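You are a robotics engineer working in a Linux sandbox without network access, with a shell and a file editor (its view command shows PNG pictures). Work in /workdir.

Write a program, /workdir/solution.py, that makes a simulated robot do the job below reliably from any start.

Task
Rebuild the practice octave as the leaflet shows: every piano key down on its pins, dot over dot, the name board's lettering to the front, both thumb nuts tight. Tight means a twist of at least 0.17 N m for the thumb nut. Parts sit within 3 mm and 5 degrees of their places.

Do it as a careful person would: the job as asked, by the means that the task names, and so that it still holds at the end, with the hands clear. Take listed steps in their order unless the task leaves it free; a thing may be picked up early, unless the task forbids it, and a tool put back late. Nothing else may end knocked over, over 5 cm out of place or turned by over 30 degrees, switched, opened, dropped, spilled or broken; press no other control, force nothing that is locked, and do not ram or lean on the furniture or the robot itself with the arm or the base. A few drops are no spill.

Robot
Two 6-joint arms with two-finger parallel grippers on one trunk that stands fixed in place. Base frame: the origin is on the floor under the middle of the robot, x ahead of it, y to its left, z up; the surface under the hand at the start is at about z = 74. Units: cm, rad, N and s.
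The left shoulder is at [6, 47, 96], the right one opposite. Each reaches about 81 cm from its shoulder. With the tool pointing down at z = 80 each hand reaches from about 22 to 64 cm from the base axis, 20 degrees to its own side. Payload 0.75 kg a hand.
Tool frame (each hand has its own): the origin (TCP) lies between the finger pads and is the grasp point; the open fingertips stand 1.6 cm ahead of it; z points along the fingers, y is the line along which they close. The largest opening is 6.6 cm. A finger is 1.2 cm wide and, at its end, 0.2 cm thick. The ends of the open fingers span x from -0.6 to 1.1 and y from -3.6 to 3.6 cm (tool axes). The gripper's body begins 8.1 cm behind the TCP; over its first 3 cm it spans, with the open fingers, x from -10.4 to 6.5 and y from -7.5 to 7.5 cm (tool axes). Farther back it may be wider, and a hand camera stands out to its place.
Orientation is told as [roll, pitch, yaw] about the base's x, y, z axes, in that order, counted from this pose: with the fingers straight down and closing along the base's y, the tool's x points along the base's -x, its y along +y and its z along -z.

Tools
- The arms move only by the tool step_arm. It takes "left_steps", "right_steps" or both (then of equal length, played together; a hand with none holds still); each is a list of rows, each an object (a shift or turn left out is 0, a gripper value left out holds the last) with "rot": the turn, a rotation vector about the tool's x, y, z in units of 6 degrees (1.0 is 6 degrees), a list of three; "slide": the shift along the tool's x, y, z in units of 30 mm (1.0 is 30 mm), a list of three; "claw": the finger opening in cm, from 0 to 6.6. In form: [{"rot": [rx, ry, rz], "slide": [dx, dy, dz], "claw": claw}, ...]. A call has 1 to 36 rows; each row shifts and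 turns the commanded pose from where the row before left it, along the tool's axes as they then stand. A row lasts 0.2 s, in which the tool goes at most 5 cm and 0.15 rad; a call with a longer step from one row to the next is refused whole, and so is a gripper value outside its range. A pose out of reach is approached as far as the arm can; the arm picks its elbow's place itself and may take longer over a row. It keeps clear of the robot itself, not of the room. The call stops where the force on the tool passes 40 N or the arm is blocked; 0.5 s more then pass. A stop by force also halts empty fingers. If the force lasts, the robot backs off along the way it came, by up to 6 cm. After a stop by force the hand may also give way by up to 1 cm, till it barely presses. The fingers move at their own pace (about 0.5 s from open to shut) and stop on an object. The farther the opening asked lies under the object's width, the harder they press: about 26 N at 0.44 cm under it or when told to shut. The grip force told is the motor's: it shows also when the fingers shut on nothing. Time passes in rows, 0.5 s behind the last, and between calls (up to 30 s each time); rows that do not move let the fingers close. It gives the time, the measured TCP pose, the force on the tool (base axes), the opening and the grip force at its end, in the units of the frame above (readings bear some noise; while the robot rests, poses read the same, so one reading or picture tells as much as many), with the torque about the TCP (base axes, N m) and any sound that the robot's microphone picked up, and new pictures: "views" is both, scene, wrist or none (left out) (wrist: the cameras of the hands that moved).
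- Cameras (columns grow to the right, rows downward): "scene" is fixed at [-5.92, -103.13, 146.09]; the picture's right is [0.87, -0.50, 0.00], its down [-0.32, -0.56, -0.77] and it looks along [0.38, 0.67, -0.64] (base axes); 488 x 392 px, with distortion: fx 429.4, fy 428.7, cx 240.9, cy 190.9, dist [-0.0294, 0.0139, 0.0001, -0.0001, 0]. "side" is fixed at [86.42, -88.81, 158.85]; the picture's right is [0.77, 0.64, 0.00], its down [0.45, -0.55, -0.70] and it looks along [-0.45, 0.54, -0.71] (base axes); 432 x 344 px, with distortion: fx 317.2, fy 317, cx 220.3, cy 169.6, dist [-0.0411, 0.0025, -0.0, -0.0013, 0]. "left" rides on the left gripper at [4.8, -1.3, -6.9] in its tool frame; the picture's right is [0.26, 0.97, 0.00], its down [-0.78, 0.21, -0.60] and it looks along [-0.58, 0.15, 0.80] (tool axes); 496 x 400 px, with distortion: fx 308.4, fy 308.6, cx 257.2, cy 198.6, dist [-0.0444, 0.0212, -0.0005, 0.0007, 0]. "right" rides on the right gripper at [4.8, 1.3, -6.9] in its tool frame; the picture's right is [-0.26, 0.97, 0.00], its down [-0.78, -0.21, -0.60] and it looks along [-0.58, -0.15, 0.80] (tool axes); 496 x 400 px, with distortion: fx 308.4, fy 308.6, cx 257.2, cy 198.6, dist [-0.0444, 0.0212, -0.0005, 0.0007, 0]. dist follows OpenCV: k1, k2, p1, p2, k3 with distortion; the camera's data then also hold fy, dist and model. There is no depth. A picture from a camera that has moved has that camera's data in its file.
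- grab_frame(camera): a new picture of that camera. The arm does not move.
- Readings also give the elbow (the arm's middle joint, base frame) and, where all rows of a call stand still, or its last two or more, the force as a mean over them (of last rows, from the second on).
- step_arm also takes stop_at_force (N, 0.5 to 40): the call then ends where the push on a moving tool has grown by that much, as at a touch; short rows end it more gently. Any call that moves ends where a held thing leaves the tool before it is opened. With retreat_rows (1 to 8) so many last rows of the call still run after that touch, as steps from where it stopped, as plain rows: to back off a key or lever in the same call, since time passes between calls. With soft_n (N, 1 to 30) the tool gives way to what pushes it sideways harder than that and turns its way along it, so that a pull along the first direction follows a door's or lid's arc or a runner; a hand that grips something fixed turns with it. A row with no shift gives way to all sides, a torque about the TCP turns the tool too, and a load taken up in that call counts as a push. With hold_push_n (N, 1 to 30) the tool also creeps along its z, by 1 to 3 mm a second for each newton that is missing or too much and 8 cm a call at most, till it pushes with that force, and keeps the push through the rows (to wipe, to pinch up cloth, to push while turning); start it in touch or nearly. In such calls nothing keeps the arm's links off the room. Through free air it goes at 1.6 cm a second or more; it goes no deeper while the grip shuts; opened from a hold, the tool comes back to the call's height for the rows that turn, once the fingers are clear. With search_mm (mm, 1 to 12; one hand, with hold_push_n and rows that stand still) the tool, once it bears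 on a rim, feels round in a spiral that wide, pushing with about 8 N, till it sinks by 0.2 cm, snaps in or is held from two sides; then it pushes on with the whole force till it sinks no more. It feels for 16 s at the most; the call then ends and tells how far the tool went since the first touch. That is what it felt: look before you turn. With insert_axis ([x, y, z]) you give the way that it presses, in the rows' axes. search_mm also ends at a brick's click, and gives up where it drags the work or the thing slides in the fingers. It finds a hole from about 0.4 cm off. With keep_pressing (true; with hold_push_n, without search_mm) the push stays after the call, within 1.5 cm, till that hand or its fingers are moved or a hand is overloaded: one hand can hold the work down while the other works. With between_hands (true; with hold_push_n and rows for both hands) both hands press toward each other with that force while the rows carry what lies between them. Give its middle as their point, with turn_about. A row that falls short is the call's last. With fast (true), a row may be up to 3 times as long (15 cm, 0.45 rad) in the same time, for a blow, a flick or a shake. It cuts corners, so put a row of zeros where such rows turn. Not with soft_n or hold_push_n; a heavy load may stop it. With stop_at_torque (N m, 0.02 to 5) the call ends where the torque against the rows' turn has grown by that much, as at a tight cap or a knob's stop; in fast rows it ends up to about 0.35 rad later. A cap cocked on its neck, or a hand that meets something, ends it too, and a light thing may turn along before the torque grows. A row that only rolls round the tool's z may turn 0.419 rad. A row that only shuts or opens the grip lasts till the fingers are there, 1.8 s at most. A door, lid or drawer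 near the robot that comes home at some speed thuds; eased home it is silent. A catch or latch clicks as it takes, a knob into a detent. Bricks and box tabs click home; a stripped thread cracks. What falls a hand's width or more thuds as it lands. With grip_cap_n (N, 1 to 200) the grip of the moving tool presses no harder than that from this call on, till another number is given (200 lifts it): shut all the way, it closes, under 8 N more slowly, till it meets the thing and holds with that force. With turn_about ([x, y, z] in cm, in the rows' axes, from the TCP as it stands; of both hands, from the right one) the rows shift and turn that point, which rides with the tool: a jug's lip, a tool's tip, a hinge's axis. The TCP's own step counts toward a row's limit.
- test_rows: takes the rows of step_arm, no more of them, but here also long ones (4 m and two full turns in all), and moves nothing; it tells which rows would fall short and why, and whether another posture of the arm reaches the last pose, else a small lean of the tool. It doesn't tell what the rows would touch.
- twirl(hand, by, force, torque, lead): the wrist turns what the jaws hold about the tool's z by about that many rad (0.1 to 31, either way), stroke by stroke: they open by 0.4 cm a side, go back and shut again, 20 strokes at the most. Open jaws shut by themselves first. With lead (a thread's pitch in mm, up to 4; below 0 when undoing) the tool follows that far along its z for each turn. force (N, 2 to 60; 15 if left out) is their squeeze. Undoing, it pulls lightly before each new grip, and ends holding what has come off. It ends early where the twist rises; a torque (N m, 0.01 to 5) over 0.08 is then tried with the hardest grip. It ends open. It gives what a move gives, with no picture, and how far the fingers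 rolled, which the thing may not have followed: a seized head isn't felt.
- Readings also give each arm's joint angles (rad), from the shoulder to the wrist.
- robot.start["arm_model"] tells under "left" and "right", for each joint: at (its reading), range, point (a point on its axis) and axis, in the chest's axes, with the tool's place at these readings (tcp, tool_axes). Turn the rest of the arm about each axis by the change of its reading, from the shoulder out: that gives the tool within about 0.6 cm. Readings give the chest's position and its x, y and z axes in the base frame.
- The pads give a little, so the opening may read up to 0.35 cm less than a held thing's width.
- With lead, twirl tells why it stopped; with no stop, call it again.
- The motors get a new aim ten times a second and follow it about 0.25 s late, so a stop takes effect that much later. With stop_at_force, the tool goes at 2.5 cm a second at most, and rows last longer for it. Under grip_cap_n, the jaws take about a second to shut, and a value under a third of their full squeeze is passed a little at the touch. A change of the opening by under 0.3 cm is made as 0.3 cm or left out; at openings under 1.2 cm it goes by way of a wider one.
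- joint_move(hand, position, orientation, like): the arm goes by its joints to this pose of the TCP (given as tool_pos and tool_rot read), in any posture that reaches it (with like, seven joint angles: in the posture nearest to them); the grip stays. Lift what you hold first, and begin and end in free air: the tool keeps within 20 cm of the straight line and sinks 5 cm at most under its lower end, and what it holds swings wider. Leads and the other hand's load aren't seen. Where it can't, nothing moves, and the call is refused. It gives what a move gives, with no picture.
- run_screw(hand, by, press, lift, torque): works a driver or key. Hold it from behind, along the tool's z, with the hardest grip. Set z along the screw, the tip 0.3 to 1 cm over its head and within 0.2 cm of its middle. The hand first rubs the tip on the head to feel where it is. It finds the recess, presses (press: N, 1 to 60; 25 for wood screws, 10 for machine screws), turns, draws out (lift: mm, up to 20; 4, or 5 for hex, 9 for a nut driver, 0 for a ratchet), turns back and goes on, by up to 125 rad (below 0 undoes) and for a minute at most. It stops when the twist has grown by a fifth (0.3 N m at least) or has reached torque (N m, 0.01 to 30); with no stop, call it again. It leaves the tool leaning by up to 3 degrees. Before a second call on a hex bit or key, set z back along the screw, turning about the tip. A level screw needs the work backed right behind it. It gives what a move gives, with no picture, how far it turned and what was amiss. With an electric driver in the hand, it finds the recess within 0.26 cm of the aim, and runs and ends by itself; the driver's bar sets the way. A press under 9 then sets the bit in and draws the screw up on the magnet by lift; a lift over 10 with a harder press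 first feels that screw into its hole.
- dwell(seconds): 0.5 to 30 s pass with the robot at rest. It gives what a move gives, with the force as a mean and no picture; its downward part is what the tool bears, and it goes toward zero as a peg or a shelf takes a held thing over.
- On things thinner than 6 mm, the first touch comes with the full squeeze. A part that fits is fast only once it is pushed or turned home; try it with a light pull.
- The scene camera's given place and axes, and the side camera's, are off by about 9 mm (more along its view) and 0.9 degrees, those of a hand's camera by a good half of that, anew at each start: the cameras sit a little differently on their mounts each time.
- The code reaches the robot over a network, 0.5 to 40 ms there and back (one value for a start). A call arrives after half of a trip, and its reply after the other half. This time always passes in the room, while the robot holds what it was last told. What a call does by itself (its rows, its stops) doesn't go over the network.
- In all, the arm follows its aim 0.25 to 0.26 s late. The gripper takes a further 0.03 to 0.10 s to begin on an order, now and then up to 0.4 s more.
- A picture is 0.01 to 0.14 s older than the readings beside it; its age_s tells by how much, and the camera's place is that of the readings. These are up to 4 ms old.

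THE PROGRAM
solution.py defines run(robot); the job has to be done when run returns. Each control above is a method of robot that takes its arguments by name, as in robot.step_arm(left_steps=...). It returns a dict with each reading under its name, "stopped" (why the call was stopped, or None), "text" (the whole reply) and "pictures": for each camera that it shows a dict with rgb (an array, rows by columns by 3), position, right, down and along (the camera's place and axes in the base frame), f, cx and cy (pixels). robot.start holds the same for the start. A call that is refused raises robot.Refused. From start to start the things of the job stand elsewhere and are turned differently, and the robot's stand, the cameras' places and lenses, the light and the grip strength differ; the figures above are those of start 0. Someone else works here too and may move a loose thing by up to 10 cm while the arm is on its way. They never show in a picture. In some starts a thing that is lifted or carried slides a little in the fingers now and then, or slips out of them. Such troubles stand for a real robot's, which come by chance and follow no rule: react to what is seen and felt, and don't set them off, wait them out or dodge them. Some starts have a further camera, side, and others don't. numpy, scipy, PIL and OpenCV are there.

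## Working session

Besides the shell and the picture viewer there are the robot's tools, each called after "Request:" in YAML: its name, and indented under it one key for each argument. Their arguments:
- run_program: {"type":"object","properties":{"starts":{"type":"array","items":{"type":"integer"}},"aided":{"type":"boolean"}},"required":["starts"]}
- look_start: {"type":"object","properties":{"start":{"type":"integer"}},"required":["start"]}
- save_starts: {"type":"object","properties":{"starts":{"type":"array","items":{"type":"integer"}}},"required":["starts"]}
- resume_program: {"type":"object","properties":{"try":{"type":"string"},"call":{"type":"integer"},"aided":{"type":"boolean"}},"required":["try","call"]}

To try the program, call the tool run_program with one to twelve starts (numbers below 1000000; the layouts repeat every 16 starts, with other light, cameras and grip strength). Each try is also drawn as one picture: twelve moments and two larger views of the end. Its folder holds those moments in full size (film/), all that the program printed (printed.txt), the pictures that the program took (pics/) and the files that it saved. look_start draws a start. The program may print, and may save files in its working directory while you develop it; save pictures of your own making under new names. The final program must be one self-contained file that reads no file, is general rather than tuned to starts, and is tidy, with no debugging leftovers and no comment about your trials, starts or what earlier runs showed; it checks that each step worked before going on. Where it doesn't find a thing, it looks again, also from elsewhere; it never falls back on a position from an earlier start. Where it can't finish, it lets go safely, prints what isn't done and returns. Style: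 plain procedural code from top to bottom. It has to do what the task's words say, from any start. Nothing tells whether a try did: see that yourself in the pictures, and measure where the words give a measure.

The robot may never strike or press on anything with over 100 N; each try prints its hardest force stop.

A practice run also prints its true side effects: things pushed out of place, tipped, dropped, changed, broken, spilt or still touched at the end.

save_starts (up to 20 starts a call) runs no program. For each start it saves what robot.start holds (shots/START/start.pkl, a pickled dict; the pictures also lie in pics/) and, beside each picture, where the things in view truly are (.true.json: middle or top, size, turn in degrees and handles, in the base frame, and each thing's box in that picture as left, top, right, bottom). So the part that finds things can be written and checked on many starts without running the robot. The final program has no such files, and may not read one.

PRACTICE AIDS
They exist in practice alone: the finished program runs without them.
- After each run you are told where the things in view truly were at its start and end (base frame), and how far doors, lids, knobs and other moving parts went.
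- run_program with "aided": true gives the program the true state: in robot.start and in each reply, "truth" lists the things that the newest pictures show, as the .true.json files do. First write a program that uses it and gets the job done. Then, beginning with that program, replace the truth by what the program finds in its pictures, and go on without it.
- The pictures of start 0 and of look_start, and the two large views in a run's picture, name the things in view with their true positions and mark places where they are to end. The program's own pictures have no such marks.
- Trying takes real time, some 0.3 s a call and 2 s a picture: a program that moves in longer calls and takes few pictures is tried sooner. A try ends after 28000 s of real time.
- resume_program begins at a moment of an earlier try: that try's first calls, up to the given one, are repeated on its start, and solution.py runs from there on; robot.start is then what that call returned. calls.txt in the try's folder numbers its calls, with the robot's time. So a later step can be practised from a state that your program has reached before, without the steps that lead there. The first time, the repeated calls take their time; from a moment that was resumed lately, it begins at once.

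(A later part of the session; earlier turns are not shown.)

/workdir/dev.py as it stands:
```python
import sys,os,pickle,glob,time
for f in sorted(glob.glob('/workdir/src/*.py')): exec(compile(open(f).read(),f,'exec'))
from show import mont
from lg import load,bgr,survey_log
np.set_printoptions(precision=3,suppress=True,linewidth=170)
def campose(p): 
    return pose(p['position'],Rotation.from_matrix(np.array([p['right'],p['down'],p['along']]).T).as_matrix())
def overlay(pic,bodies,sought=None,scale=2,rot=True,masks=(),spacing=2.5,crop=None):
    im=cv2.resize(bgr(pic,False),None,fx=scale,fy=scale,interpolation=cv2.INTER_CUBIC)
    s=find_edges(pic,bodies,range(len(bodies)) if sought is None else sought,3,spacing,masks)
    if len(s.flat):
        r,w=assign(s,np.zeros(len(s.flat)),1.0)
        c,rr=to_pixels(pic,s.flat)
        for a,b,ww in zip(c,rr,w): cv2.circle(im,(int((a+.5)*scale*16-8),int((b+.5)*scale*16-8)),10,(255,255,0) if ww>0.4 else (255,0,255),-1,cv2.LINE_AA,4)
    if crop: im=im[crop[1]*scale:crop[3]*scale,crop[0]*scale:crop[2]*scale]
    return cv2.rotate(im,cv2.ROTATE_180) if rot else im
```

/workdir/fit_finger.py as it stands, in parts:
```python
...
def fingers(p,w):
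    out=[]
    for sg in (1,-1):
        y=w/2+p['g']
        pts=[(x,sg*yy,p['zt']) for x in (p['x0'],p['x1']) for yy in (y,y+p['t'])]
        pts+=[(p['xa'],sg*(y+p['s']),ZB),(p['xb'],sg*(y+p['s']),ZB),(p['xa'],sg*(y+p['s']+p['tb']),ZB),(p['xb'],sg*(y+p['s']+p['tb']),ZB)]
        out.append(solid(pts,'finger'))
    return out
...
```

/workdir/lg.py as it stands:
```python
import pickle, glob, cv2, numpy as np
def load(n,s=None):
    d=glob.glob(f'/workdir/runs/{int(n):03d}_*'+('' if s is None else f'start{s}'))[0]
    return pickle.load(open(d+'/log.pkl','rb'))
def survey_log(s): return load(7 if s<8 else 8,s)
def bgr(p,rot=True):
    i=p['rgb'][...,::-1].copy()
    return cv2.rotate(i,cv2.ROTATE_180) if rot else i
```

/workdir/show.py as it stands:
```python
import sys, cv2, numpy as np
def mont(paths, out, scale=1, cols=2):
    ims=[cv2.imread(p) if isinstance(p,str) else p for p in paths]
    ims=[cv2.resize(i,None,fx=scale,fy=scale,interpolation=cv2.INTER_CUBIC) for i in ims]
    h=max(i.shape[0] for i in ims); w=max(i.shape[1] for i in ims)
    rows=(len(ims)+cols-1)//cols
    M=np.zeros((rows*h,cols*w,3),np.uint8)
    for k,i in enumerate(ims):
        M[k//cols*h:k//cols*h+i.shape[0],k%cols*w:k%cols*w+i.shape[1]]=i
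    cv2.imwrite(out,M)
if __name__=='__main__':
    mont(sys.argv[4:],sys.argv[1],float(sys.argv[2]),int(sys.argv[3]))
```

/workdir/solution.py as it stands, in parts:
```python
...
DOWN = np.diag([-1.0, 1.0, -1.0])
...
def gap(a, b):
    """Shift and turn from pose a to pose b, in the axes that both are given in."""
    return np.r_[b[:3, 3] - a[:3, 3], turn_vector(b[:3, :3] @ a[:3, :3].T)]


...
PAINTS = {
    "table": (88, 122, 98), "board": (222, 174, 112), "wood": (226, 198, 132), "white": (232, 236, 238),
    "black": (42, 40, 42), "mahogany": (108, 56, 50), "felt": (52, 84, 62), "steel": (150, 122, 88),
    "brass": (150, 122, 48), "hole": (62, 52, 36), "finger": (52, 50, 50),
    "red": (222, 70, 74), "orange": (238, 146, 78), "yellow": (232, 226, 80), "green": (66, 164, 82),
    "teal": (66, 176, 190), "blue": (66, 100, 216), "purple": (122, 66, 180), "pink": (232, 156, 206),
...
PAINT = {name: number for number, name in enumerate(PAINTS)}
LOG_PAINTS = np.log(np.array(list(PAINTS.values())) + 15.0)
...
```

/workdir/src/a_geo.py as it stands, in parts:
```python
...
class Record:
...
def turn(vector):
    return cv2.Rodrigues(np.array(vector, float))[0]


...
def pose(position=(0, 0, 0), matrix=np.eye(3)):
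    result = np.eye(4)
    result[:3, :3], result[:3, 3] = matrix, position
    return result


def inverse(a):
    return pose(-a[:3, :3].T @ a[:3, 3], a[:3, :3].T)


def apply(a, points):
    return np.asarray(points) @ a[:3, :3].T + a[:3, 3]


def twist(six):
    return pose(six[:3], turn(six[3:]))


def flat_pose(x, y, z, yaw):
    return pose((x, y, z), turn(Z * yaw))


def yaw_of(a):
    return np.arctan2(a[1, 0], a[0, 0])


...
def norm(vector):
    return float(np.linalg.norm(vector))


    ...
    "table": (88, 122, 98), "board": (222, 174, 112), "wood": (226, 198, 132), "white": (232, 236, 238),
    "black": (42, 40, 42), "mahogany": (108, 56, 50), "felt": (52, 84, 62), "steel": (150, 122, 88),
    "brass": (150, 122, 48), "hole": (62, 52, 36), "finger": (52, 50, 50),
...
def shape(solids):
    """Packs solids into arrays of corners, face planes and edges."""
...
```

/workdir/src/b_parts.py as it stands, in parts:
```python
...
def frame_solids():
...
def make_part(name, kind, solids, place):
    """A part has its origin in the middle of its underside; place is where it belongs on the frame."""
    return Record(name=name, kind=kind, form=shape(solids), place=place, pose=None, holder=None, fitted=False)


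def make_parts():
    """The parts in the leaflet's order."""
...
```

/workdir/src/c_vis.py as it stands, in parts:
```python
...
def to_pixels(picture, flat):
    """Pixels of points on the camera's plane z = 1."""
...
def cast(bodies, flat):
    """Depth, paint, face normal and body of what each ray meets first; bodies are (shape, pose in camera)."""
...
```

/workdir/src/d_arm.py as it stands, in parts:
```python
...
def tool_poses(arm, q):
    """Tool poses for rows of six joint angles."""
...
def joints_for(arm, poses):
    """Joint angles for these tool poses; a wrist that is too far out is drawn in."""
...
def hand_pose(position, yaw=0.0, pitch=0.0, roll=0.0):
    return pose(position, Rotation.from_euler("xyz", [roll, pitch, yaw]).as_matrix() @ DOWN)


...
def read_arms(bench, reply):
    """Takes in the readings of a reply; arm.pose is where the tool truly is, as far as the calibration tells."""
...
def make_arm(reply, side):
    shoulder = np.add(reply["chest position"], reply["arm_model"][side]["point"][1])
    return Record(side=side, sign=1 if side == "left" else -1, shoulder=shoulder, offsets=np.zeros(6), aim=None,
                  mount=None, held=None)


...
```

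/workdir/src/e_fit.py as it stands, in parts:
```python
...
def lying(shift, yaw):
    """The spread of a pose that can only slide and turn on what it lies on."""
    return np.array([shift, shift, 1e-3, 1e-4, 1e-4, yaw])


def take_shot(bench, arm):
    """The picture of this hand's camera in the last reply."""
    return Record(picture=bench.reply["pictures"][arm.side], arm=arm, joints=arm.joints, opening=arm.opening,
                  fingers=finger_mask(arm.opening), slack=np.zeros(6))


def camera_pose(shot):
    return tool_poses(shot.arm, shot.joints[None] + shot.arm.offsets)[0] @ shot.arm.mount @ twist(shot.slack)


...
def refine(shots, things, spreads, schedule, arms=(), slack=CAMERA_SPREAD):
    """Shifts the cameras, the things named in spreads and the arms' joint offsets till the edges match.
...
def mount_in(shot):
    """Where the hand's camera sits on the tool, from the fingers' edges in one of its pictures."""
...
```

View /workdir/tmp/a.png

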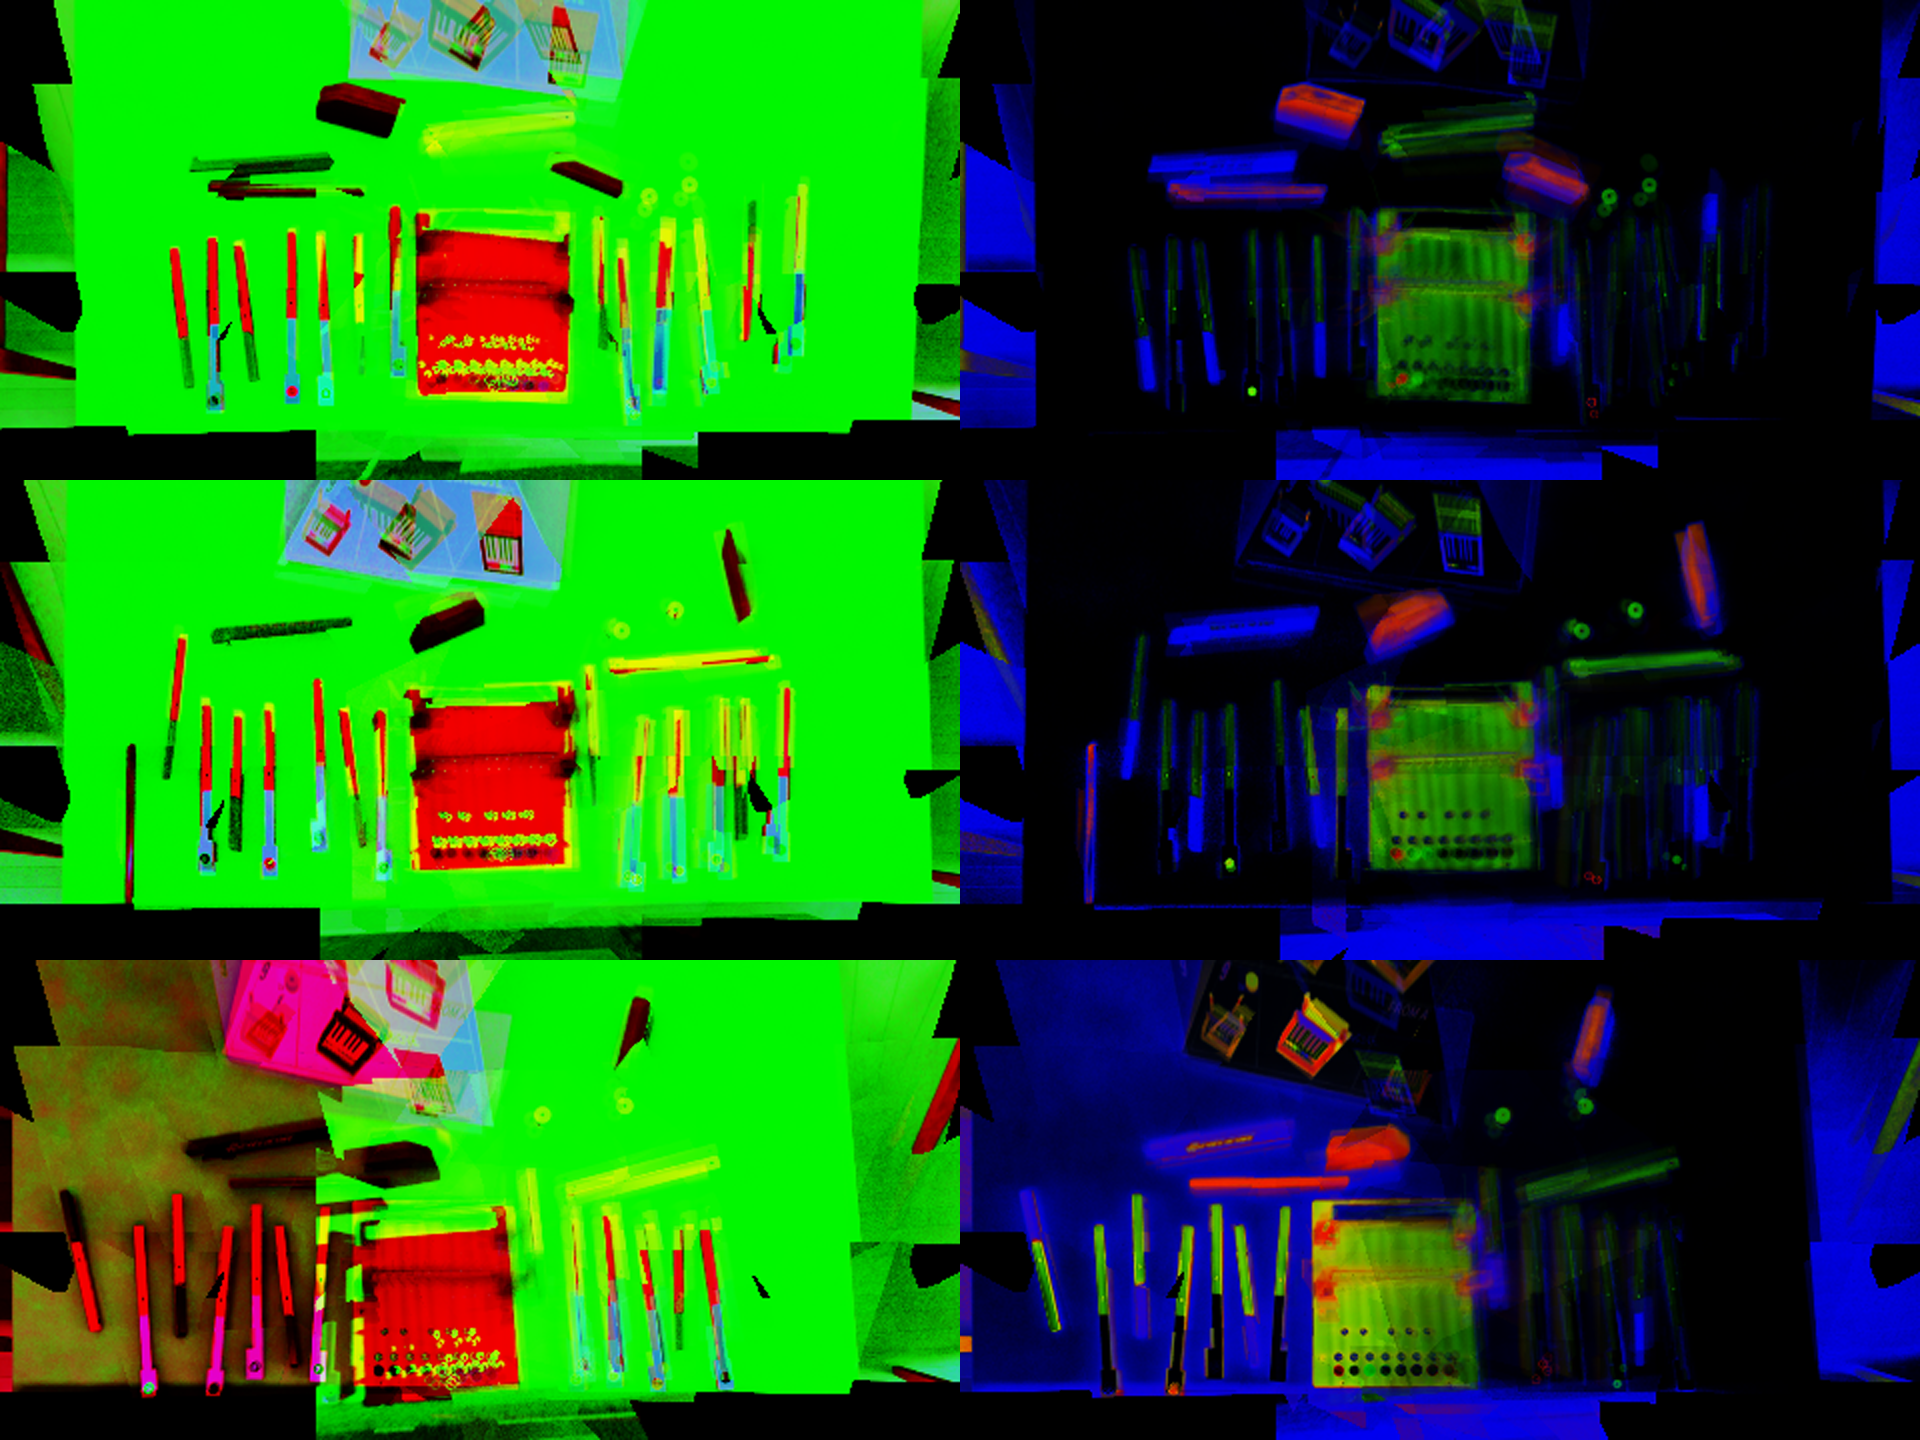

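```bash
cd /workdir; cat > src/f_find.py <<'E'


# ---------------------------------------------------------------- finding things on maps seen from above

CELL = 0.3
MAP_XS, MAP_YS = np.arange(-12, 110, CELL), np.arange(-108, 84, CELL)
WORKTOP = ((10, 86), (-84, 60))
TINT_AXES = np.array([[1, 1, 1], [1, -1, 0], [1, 1, -2]], np.float32) / np.array([[3], [1], [2]], np.float32)
TINT_SPREADS = {"table": (0.2, 0.05, 0.05), "white": (0.2, 0.05, 0.07), "black": (0.3, 0.06, 0.08),
                "mahogany": (0.3, 0.13, 0.1), "felt": (0.3, 0.1, 0.1)}


def open_pixels(shot):
    """Where a picture is not hidden by the fingers."""
    clear = np.ones(shot.picture["rgb"].shape[:2], np.float32)
    for corners in apply(inverse(shot.arm.mount), shot.fingers.corners):
        flat = corners[:, :2] / np.maximum(corners[:, 2:], 0.3)
        outline = flat * shot.picture["f"] + (shot.picture["cx"], shot.picture["cy"])
        cv2.fillConvexPoly(clear, cv2.convexHull(outline.astype(np.int32)), 0)
    return cv2.erode(clear, np.ones((11, 11)))


def raw_tints(shot):
    """Brightness and two hues of each pixel."""
    return np.log(cv2.GaussianBlur(shot.picture["rgb"].astype(np.float32), (0, 0), 0.7) + 15) @ TINT_AXES.T


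def commonest_hue(shots):
    hues = np.concatenate([raw_tints(shot)[open_pixels(shot) > 0][::7, 1:] for shot in shots])
    counts, first, second = np.histogram2d(*hues.T, 100, ((-0.8, 0.2), (-0.4, 0.6)))
    i, j = np.unravel_index(cv2.GaussianBlur(counts, (0, 0), 3).argmax(), counts.shape)
    return np.array([first[i], second[j]]) + 0.005


def tints(shot):
    """The picture's tints, evened out by those of the table in it."""
    tint, table = raw_tints(shot), TINT_AXES @ LOG_PAINTS[PAINT["table"]]
    levels = tint[(np.abs(tint[..., 1:] - shot.arm.table_hue).max(2) < 0.06) & (open_pixels(shot) > 0), 0]
    return (tint + table - np.r_[np.median(levels) if len(levels) > 500 else table[0], shot.arm.table_hue]).astype(np.float32)


def likeness(tint, paint):
    miss = (tint - TINT_AXES @ LOG_PAINTS[PAINT[paint]]) / TINT_SPREADS.get(paint, (0.3, 0.12, 0.2))
    return (1 / (1 + np.exp(np.minimum(0.5 * (miss ** 2).sum(-1), 30) - 3.5))).astype(np.float32)


def make_maps(shots, layers):
    """For each (height, paint): how much each cell at that height looks like the paint.

    A cell counts as table if any shot shows the table through it.
    """
    total = np.zeros((len(layers), len(MAP_XS), len(MAP_YS)), np.float32)
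    weight = total + 1e-3
    for shot in shots:
        tint, clear, camera = tints(shot), open_pixels(shot), camera_pose(shot)
        alike = {paint: likeness(tint, paint) for paint in {paint for height, paint in layers}}
        near = tuple(slice(*np.searchsorted(axis, (middle - 45, middle + 45))) for axis, middle in zip((MAP_XS, MAP_YS), camera[:2, 3]))
        xs, ys = np.meshgrid(MAP_XS[near[0]], MAP_YS[near[1]], indexing="ij")
        for level in {height for height, paint in layers}:
            points = apply(inverse(camera), np.dstack([xs, ys, np.full(xs.shape, level)]))
            pixels = to_pixels(shot.picture, points[..., :2] / np.maximum(points[..., 2:], 0.1))
            seen = cv2.remap(clear, *pixels, cv2.INTER_NEAREST)
            steep = seen * ((camera[2, 3] - level) / np.linalg.norm(points, axis=2)) ** 4
            for n, (height, paint) in enumerate(layers):
                if height == level:
                    value = cv2.remap(alike[paint], *pixels, cv2.INTER_LINEAR)
                    if paint == "table":
                        total[n][near], weight[n] = np.maximum(total[n][near], value * seen), 1
                    else:
                        total[n][near] += value * steep
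                        weight[n][near] += steep
    return total / weight


def stencil(form, rest):
    """Points on and around the top of a shape that lies in the pose rest: places, layers on the maps and weights."""
    corners = apply(rest, form.corners.reshape(-1, 3))
    spans = [np.linspace(low + 0.3, high - 0.3, min(int((high - low) / 1.2), 9) * 2 + 3)
             for low, high in zip(corners.min(0)[:2], corners.max(0)[:2])]
    points = np.array(list(itertools.product(*(np.r_[span[0] - 0.9, span, span[-1] + 0.9] for span in spans))))
    met = cast([(form, pose((0, 0, 9000), DOWN) @ rest)], points * [-1, 1] / (9000 - corners[:, 2].max()))
    inside = met.body == 0
    distance = np.linalg.norm(points[:, None] - points[inside], axis=2)
    heights = np.round((9000 - met.depth[inside][distance.argmin(1)] - 0.2) / 0.6) * 0.6 + 0.2
    around = ~inside & (distance.min(1) > 0.8)
    kept = inside | around
    layers = [(round(height, 1), list(PAINTS)[paint]) for height, paint in zip(heights[kept], met.paint[kept])]
    weights = np.where(inside, 0.65 / inside.sum(), 0.35 / around.sum())
    return Record(points=points[kept], layers=layers, weights=weights[kept].astype(np.float32), rest=rest)


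def search(shots, stencils, area, yaws, count):
    """For each stencil the best places in the area, as (score, pose)."""
    layers = sorted({layer for item in stencils for layer in item.layers})
    maps = make_maps(shots, layers)
    within = np.outer(*((axis > low) & (axis < high) for axis, (low, high) in zip((MAP_XS, MAP_YS), area)))
    results = []
    for item in stencils:
        numbers = np.array([layers.index(layer) for layer in item.layers])
        central = numbers[np.linalg.norm(item.points, axis=1) < 1.3]
        seeds = np.flatnonzero(within & (maps[[n for n in central if layers[n][1] != "table"]].max(0) > 0.3))
        scores = np.zeros((len(yaws), len(seeds)), np.float32)
        for n, yaw in enumerate(yaws):
            rows, columns = np.round(item.points @ turn(Z * yaw)[:2, :2].T / CELL).astype(int).T
            for jump, weight in zip(numbers * within.size + rows * len(MAP_YS) + columns, item.weights):
                scores[n] += weight * maps.ravel()[seeds + jump]
        places = np.c_[MAP_XS[seeds // len(MAP_YS)], MAP_YS[seeds % len(MAP_YS)]]
        best, found = scores.max(0), []
        while len(found) < count and best.any():
            n = best.argmax()
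            a = flat_pose(*places[n], 0, yaws[scores[:, n].argmax()])
            found.append((float(best[n]), a @ item.rest))
            best[(np.abs((places - places[n]) @ a[:2, :2]) < item.points.max(0) * [0.8, 1]).all(1)] = 0
        results.append(found)
    return results
E
cat > t_find.py <<'E'
from dev import *
def survey(st):
    s,L=survey_log(st)
    bench=Record(arms=[make_arm(s,h) for h in('right','left')]); shots=[]
    for e in L:
        if e['tag']=='view':
            read_arms(bench,e['r'])
            shots+=[take_shot(bench,a) for a in bench.arms if a.side in e['r']['pictures'] and len(e['args'][a.side+'_steps'])<36]
    for a in bench.arms:
        own=[x for x in shots if x.arm is a]
        a.mount=twist(np.median([mount_in(x) for x in own],0)); a.table_hue=commonest_hue(own)
    return s,bench,shots
def calib(st):
    s,bench,shots=survey(st); t=time.time()
    frame=make_part('frame','frame',frame_solids(),None); sten=stencil(frame.form,pose(Z*TABLE)); poses=[]
    for a in bench.arms:
        own=[x for x in shots if x.arm is a][(4 if a.side=='right' else 3):]
        hits=[(search([x],[sten],((15,45),(-40,12)),np.arange(-.2,.21,.04),1)[0] or [(0,None)])[0] for x in own]
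        order=np.argsort([-h[0] for h in hits]); frame.pose=hits[order[0]][1]
        print(' ',a.side,a.table_hue,np.round([h[0] for h in hits],2),frame.pose[:2,3],round(time.time()-t,1))
        sp={frame:lying(10,.3)}
        q=refine([own[order[0]]],[frame],sp,WIDE,[a])[frame]; print('    one',round(q.share,2),q.count,a.offsets)
        q=refine([own[i] for i in order[:3]],[frame],sp,WIDE,[a])[frame]; print('    three',round(q.share,2),q.count,a.offsets)
        q=refine(own,[frame],sp,WIDE,[a])[frame]; print('    all',round(q.share,2),q.count,a.offsets,frame.pose[:2,3],yaw_of(frame.pose).round(3),np.std([x.slack for x in own],0),round(time.time()-t,1))
        poses.append(frame.pose)
    return s,bench,shots,frame,poses
if __name__=='__main__':
    for st in eval(sys.argv[1]): print(st); calib(st)
E
time python t_find.py 0,1,6,12
```

```text
0
  right [-0.165  0.065] [0.58 0.21 0.35 0.34 0.5  0.5 ] [ 23.4 -26.7] 1.0
    one 0.67 652 [-0.    -0.001 -0.001  0.044 -0.005 -0.006]
    three 0.68 2041 [ 0.     0.001 -0.003  0.052 -0.011  0.02 ]
    all 0.66 3463 [ 0.     0.003 -0.005  0.052 -0.008  0.017] [ 21.448 -24.514] 0.021 [0.039 0.037 0.028 0.001 0.001 0.001] 1.7
  left [-0.115  0.095] [0.35 0.47 0.42 0.29 0.35] [ 31.5 -24.3] 2.4
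    one 0.05 596 [ 0.001  0.003  0.002 -0.072  0.002  0.002]
    three 0.1 870 [-0.     0.    -0.002 -0.075 -0.006 -0.013]
    all 0.09 1445 [-0.     0.008  0.003 -0.081 -0.003 -0.027] [ 32.244 -25.892] -0.028 [0.064 0.022 0.024 0.001 0.002 0.001] 2.9
1
  right [-0.125  0.175] [0.66 0.36 0.54 0.53 0.47 0.55] [ 25.2 -13.2] 1.0
    one 0.68 715 [ 0.001  0.005  0.004 -0.071  0.004  0.007]
    three 0.66 2312 [ 0.     0.007  0.001 -0.073  0.004  0.01 ]
    all 0.65 3813 [ 0.     0.005  0.003 -0.073  0.004  0.008] [ 27.068 -15.879] -0.021 [0.039 0.038 0.043 0.001 0.001 0.001] 1.8
  left [-0.115  0.145] [0.3  0.61 0.52 0.5  0.45] [ 26.1 -14.4] 2.5
    one 0.6 702 [-0.    -0.002 -0.002  0.019 -0.004 -0.001]
    three 0.61 1907 [-0.001  0.    -0.001  0.021 -0.003 -0.01 ]
    all 0.62 2677 [-0.001  0.001 -0.002  0.021 -0.003 -0.01 ] [ 27.019 -14.83 ] 0.012 [0.034 0.071 0.056 0.002 0.001 0.002] 3.2
6
  right [-0.085  0.125] [0.64 0.38 0.55 0.48 0.49 0.57] [ 27.  -14.1] 1.0
    one 0.72 680 [-0.     0.002  0.004  0.003  0.025  0.008]
    three 0.69 2223 [0.    0.004 0.002 0.008 0.022 0.032]
    all 0.67 3753 [-0.     0.002  0.003  0.008  0.022  0.032] [ 25.885 -14.937] 0.006 [0.028 0.023 0.018 0.001 0.001 0.001] 1.8
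  left [-0.075  0.185] [0.33 0.62 0.54 0.51 0.39] [ 27.3 -13.5] 2.6
    one 0.62 729 [ 0.     0.003 -0.003 -0.011 -0.029  0.003]
    three 0.65 1899 [-0.     0.004 -0.004 -0.012 -0.029  0.004]
    all 0.65 2603 [-0.     0.005 -0.004 -0.011 -0.029  0.009] [ 26.976 -15.086] -0.003 [0.034 0.017 0.027 0.001 0.001 0.001] 3.2
12
  right [-0.105  0.135] [0.46 0.3  0.54 0.47 0.36 0.38] [19.2 -6.9] 1.0
    one 0.64 680 [ 0.     0.003 -0.001 -0.003 -0.033  0.   ]
    three 0.58 2030 [ 0.001  0.006 -0.003 -0.005 -0.036  0.077]
    all 0.6 3052 [ 0.     0.004 -0.001 -0.005 -0.037  0.081] [22.235 -4.929] 0.001 [0.051 0.024 0.05  0.001 0.001 0.001] 1.6
  left [-0.045  0.175] [0.36 0.51 0.5  0.56 0.3 ] [21.6 -5.4] 2.5
    one 0.59 653 [-0.     0.005  0.002  0.013 -0.004  0.001]
    three 0.62 2138 [-0.     0.005  0.001  0.014 -0.005 -0.006]
    all 0.63 2974 [ 0.     0.005 -0.001  0.014 -0.004 -0.001] [21.831 -4.928] 0.004 [0.023 0.032 0.053 0.001 0.001 0.001] 3.1
real	0m15.025s
user	0m14.582s
sys	0m0.608s
```

```bash
cd /workdir; cat > src/g_survey.py <<'E'


# ---------------------------------------------------------------- the first look round

def find_frame(bench, arm, shots, area):
    """Finds the frame in one arm's shots and with it that arm's joint offsets; gives its pose, or None."""
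    frame, pattern = bench.frame, stencil(bench.frame.form, pose(Z * TABLE))
    hits = [(*hit, shot) for shot in shots for hit in search([shot], [pattern], area, np.arange(-0.4, 0.41, 0.04), 1)[0]]
    hits.sort(key=lambda hit: -hit[0])
    for score, frame.pose, first in hits[:4]:
        arm.offsets = np.zeros(6)
        for shot in shots:
            shot.slack = np.zeros(6)
        for chosen in ([first], [hit[2] for hit in hits[:3]], shots):
            match = refine(chosen, [frame], {frame: lying(10, 0.3)}, WIDE, [arm])[frame]
            if match.share < 0.35:
                break
        else:
            return frame.pose
    return None


def join_arms(bench, seen):
    """Turns each arm about its shoulder till both see the frame in one place."""
    swings = [np.r_[np.cross(Z, a[:3, 3] - arm.shoulder)[:2], 25] for arm, a in zip(bench.arms, seen)]
    apart = gap(*seen)[[0, 1, 5]] * [1, 1, 25]
    angles = np.linalg.lstsq(np.c_[swings[0], -swings[1]], apart, rcond=None)[0]
    for arm, angle in zip(bench.arms, angles):
        arm.offsets = arm.offsets + angle * np.eye(6)[0]
    first = bench.arms[0]
    bench.frame.pose = pose(first.shoulder, turn(Z * angles[0])) @ pose(-first.shoulder) @ seen[0]


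def footprint(form, a, margin=0.0):
    return cv2.convexHull(np.float32([corner[:2] + margin * np.array(side) for corner in apply(a, form.corners.reshape(-1, 3))
                                      for side in ((1, 0), (0, 1), (-1, 0), (0, -1))]))


def overlaps(form, a, things):
    """Whether a good part of a shape's footprint lies on one of the things."""
    own = footprint(form, a)
    return any(cv2.intersectConvexConvex(own, footprint(thing.form, thing.pose))[0] > 0.3 * cv2.contourArea(own)
               for thing in things if thing.pose is not None)
E
cat > t_parts.py <<'E'
from t_find import *
def calib2(st):
    s,bench,shots=survey(st); t=time.time()
    bench.frame=frame=make_part('frame','frame',frame_solids(),None); bench.parts=make_parts()
    own=[[x for x in shots if x.arm is a] for a in bench.arms]
    p0=find_frame(bench,bench.arms[0],own[0][4:],((15,45),(-40,12)))
    p1=find_frame(bench,bench.arms[1],own[1][3:],[(v-6,v+6) for v in p0[:2,3]])
    if p1 is None: print('left failed'); return
    join_arms(bench,[p0,p1]); o=[a.offsets[0] for a in bench.arms]
    q=refine(shots,[frame],{frame:lying(10,.3)},MEDIUM,bench.arms)[frame]
    print(st,round(q.share,2),np.round(o,3),bench.arms[0].offsets,bench.arms[1].offsets,frame.pose[:2,3],yaw_of(frame.pose).round(3),round(time.time()-t,1))
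    return s,bench,shots
if __name__=='__main__':
    for st in eval(sys.argv[1]):
        r=calib2(st)
        if r: pickle.dump(r,open(f'tmp/cal{st}.pkl','wb'))
E
sed -i 's/^for f in sorted/import __main__\nfor f in sorted/' dev.py; echo "Record.__module__='dev'" >> dev.py
export OMP_NUM_THREADS=1; (python t_parts.py "range(8)" > tmp/o1 2>&1 &  python t_parts.py "range(8,16)" > tmp/o2 2>&1; wait); cat tmp/o1 tmp/o2
```

```text
0 0.6 [-0.023  0.034] [-0.022  0.001 -0.001  0.051 -0.01   0.016] [ 0.037 -0.003  0.005 -0.078  0.007 -0.019] [ 21.903 -24.97 ] 0.0 3.6
1 0.64 [ 0.028 -0.014] [ 0.027  0.007 -0.    -0.072  0.005  0.011] [-0.015  0.004 -0.007  0.021 -0.001 -0.013] [ 26.262 -15.233] 0.002 4.1
2 0.65 [0.015 0.013] [ 0.015  0.005  0.002 -0.045  0.014 -0.019] [ 0.013  0.002 -0.001 -0.049  0.015  0.032] [ 26.193 -15.272] 0.001 4.0
3 0.66 [-0.015  0.016] [-0.014 -0.002  0.006  0.028 -0.001  0.001] [ 0.016 -0.002  0.006 -0.039 -0.005 -0.016] [ 26.528 -15.026] -0.003 3.9
4 0.66 [-0.014  0.02 ] [-0.016 -0.001  0.008  0.006  0.01  -0.038] [ 0.019 -0.003 -0.002 -0.08  -0.014  0.016] [26.603 -5.427] -0.007 3.7
5 0.65 [-0.015 -0.019] [-0.014  0.005 -0.008  0.043  0.004 -0.016] [-0.018  0.006 -0.001  0.057 -0.009  0.011] [ 26.628 -14.742] -0.0 3.9
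6 0.67 [-0.017 -0.009] [-0.017  0.002  0.003  0.008  0.022  0.034] [-0.009  0.004 -0.004 -0.011 -0.029  0.009] [ 26.422 -15.254] -0.012 3.9
7 0.68 [ 0.047 -0.021] [ 0.046  0.011 -0.005 -0.094 -0.017  0.089] [-0.023  0.009 -0.008  0.075  0.016 -0.015] [ 26.437 -14.903] 0.012 4.0
8 0.64 [ 0.013 -0.011] [ 0.013  0.006 -0.004 -0.038 -0.006 -0.05 ] [-0.011  0.006 -0.005  0.018 -0.021 -0.019] [ 26.686 -15.151] 0.0 3.9
9 0.67 [-0.016  0.023] [-0.015 -0.003  0.008  0.049 -0.019 -0.032] [ 0.023  0.001  0.004 -0.039  0.015  0.006] [ 26.62 -14.83] 0.003 3.9
10 0.67 [ 0.007 -0.002] [ 0.006  0.005 -0.004 -0.015 -0.007 -0.121] [-0.001  0.004 -0.001 -0.    -0.012  0.024] [ 26.686 -15.091] 0.001 3.9
11 0.68 [-0.01   0.014] [-0.009 -0.     0.004  0.035  0.012  0.038] [ 0.018 -0.003  0.008 -0.028  0.038  0.087] [ 26.162 -19.897] 0.006 3.9
12 0.62 [0.006 0.003] [ 0.006  0.004 -0.    -0.005 -0.037  0.08 ] [ 0.003  0.005 -0.     0.014 -0.003 -0.001] [21.977 -4.861] 0.008 3.7
13 0.64 [ 0.004 -0.021] [ 0.007  0.006  0.001 -0.043  0.056 -0.03 ] [-0.022  0.007  0.001  0.035  0.005 -0.084] [30.718 -5.247] -0.011 3.6
14 0.64 [-0.003  0.027] [-0.003 -0.003  0.009  0.022 -0.019 -0.076] [ 0.028 -0.005  0.004 -0.059  0.023  0.029] [ 26.502 -14.899] 0.005 4.1
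15 0.63 [-0.018 -0.012] [-0.018 -0.002  0.007  0.036  0.011 -0.038] [-0.013  0.003  0.003  0.028 -0.012 -0.042] [ 21.335 -14.966] -0.005 3.9
```

```bash
cd /workdir; cat > t_search.py <<'E'
from dev import *
def truth(st):
    out=[]
    s,L=survey_log(st); seen={}
    for t in s['truth']: out.append(t)
    return out
if __name__=='__main__':
  for st in eval(sys.argv[1]):
    s,bench,shots=pickle.load(open(f'tmp/cal{st}.pkl','rb')); t=time.time()
    dz=[]
    for a in bench.arms:
        T=hand_pose((10,0,85.3)); q=joints_for(a,T); dz.append(tool_poses(a,q+a.offsets)[0][2,3]-85.3)
    kinds={'white':bench.parts[1]}; kinds.update({p.kind:p for p in bench.parts if p.kind!='white'})
    res=search(shots,[stencil(p.form,pose(Z*TABLE)) for p in kinds.values()],WORKTOP,np.arange(0,2*np.pi,0.04),14)
    print(st,np.round(dz,2),round(time.time()-t,1))
    for (k,p),r in zip(kinds.items(),res):
        r=[x for x in r if not overlaps(p.form,x[1],[bench.frame])]
        n=sum(q.kind==k for q in bench.parts)
        print('   ',k,np.round([x[0] for x in r[:n]],2),np.round([x[0] for x in r[n:n+3]],2))
E
export OMP_NUM_THREADS=1; (python t_search.py "0,1,2" > tmp/o1 2>&1 &  python t_search.py "12,13,14" > tmp/o2 2>&1; wait); cat tmp/o1 tmp/o2; python -c "
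from lg import *
print(survey_log(0)[0]['truth'][:2])"
```

```text
0 [-0.    0.04] 5.3
    white [0.69 0.66 0.65 0.64 0.63 0.61 0.61] [0.6  0.6  0.59]
    wide [0.63] [0.63 0.61 0.61]
    black [0.83 0.83 0.79 0.78 0.74] [0.68 0.67 0.67]
    cheek [0.59 0.57] [0.48 0.46 0.45]
    strip [0.45] [0.44 0.43 0.42]
    name [0.6] [0.56 0.55 0.55]
    rail [0.92] [0.65 0.65]
    nut [0.85 0.82] [0.51 0.51 0.48]
1 [-0.28  0.03] 4.7
    white [0.69 0.66 0.66 0.65 0.65 0.64 0.63] [0.62 0.62 0.61]
    wide [0.67] [0.64 0.62 0.61]
    black [0.83 0.82 0.79 0.77 0.76] [0.67 0.66 0.66]
    cheek [0.42 0.38] [0.35 0.34 0.34]
    strip [0.39] [0.37 0.37 0.36]
    name [0.65] [0.61 0.57 0.57]
    rail [0.81] []
    nut [0.8  0.76] [0.6  0.56 0.54]
2 [-0.26 -0.03] 4.5
    white [0.71 0.67 0.65 0.65 0.65 0.64 0.64] [0.62 0.62 0.62]
    wide [0.68] [0.62 0.62 0.62]
    black [0.78 0.77 0.77 0.76 0.74] [0.68 0.67 0.67]
    cheek [0.42 0.39] [0.38 0.36 0.35]
    strip [0.37] [0.36 0.35 0.34]
    name [0.57] [0.54 0.53 0.53]
    rail [0.9] []
    nut [0.77 0.73] [0.53 0.5  0.47]
12 [-0.16 -0.21] 4.8
    white [0.66 0.66 0.65 0.63 0.62 0.62 0.61] [0.61 0.6  0.59]
    wide [0.69] [0.63 0.62 0.61]
    black [0.81 0.79 0.78 0.77 0.76] [0.7  0.69 0.68]
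    cheek [0.38 0.35] [0.34 0.32 0.19]
    strip [0.33] [0.33 0.33 0.32]
    name [0.55] [0.55 0.54 0.54]
    rail [0.92] [0.67 0.64]
    nut [0.75 0.75] [0.51 0.5  0.47]
13 [-0.29 -0.32] 5.0
    white [0.64 0.64 0.63 0.63 0.62 0.61 0.61] [0.6 0.6 0.6]
    wide [0.67] [0.63 0.61 0.6 ]
    black [0.81 0.81 0.8  0.79 0.79] [0.68 0.68 0.67]
    cheek [0.56 0.48] [0.45 0.43 0.38]
    strip [0.39] [0.38 0.37 0.36]
    name [0.62] [0.61 0.56 0.56]
    rail [0.8] []
    nut [0.79 0.73] [0.6  0.58 0.54]
14 [-0.09  0.17] 4.9
    white [0.68 0.68 0.65 0.65 0.65 0.63 0.63] [0.62 0.61 0.61]
    wide [0.72] [0.63 0.63 0.62]
    black [0.81 0.8  0.8  0.69 0.69] [0.68 0.68 0.68]
    cheek [0.53 0.37] [0.36 0.33 0.32]
    strip [0.35] [0.35 0.34 0.33]
    name [0.6] [0.59 0.58 0.55]
    rail [0.91] [0.65 0.64]
    nut [0.77 0.76] [0.53 0.52 0.49]
[{'name': 'red dot piano key', 'centre': [34.3, -47.0, 74.9], 'size': [2.2, 26.0, 1.8], 'yaw': -85.0, 'tilt': 0, 'foot_top_z': [74.0, 75.8]}, {'name': 'orange dot piano key', 'centre': [37.2, 6.7, 74.9], 'size': [2.2, 26.0, 1.8], 'yaw': -91.0, 'tilt': 0, 'foot_top_z': [74.0, 75.8]}]
```

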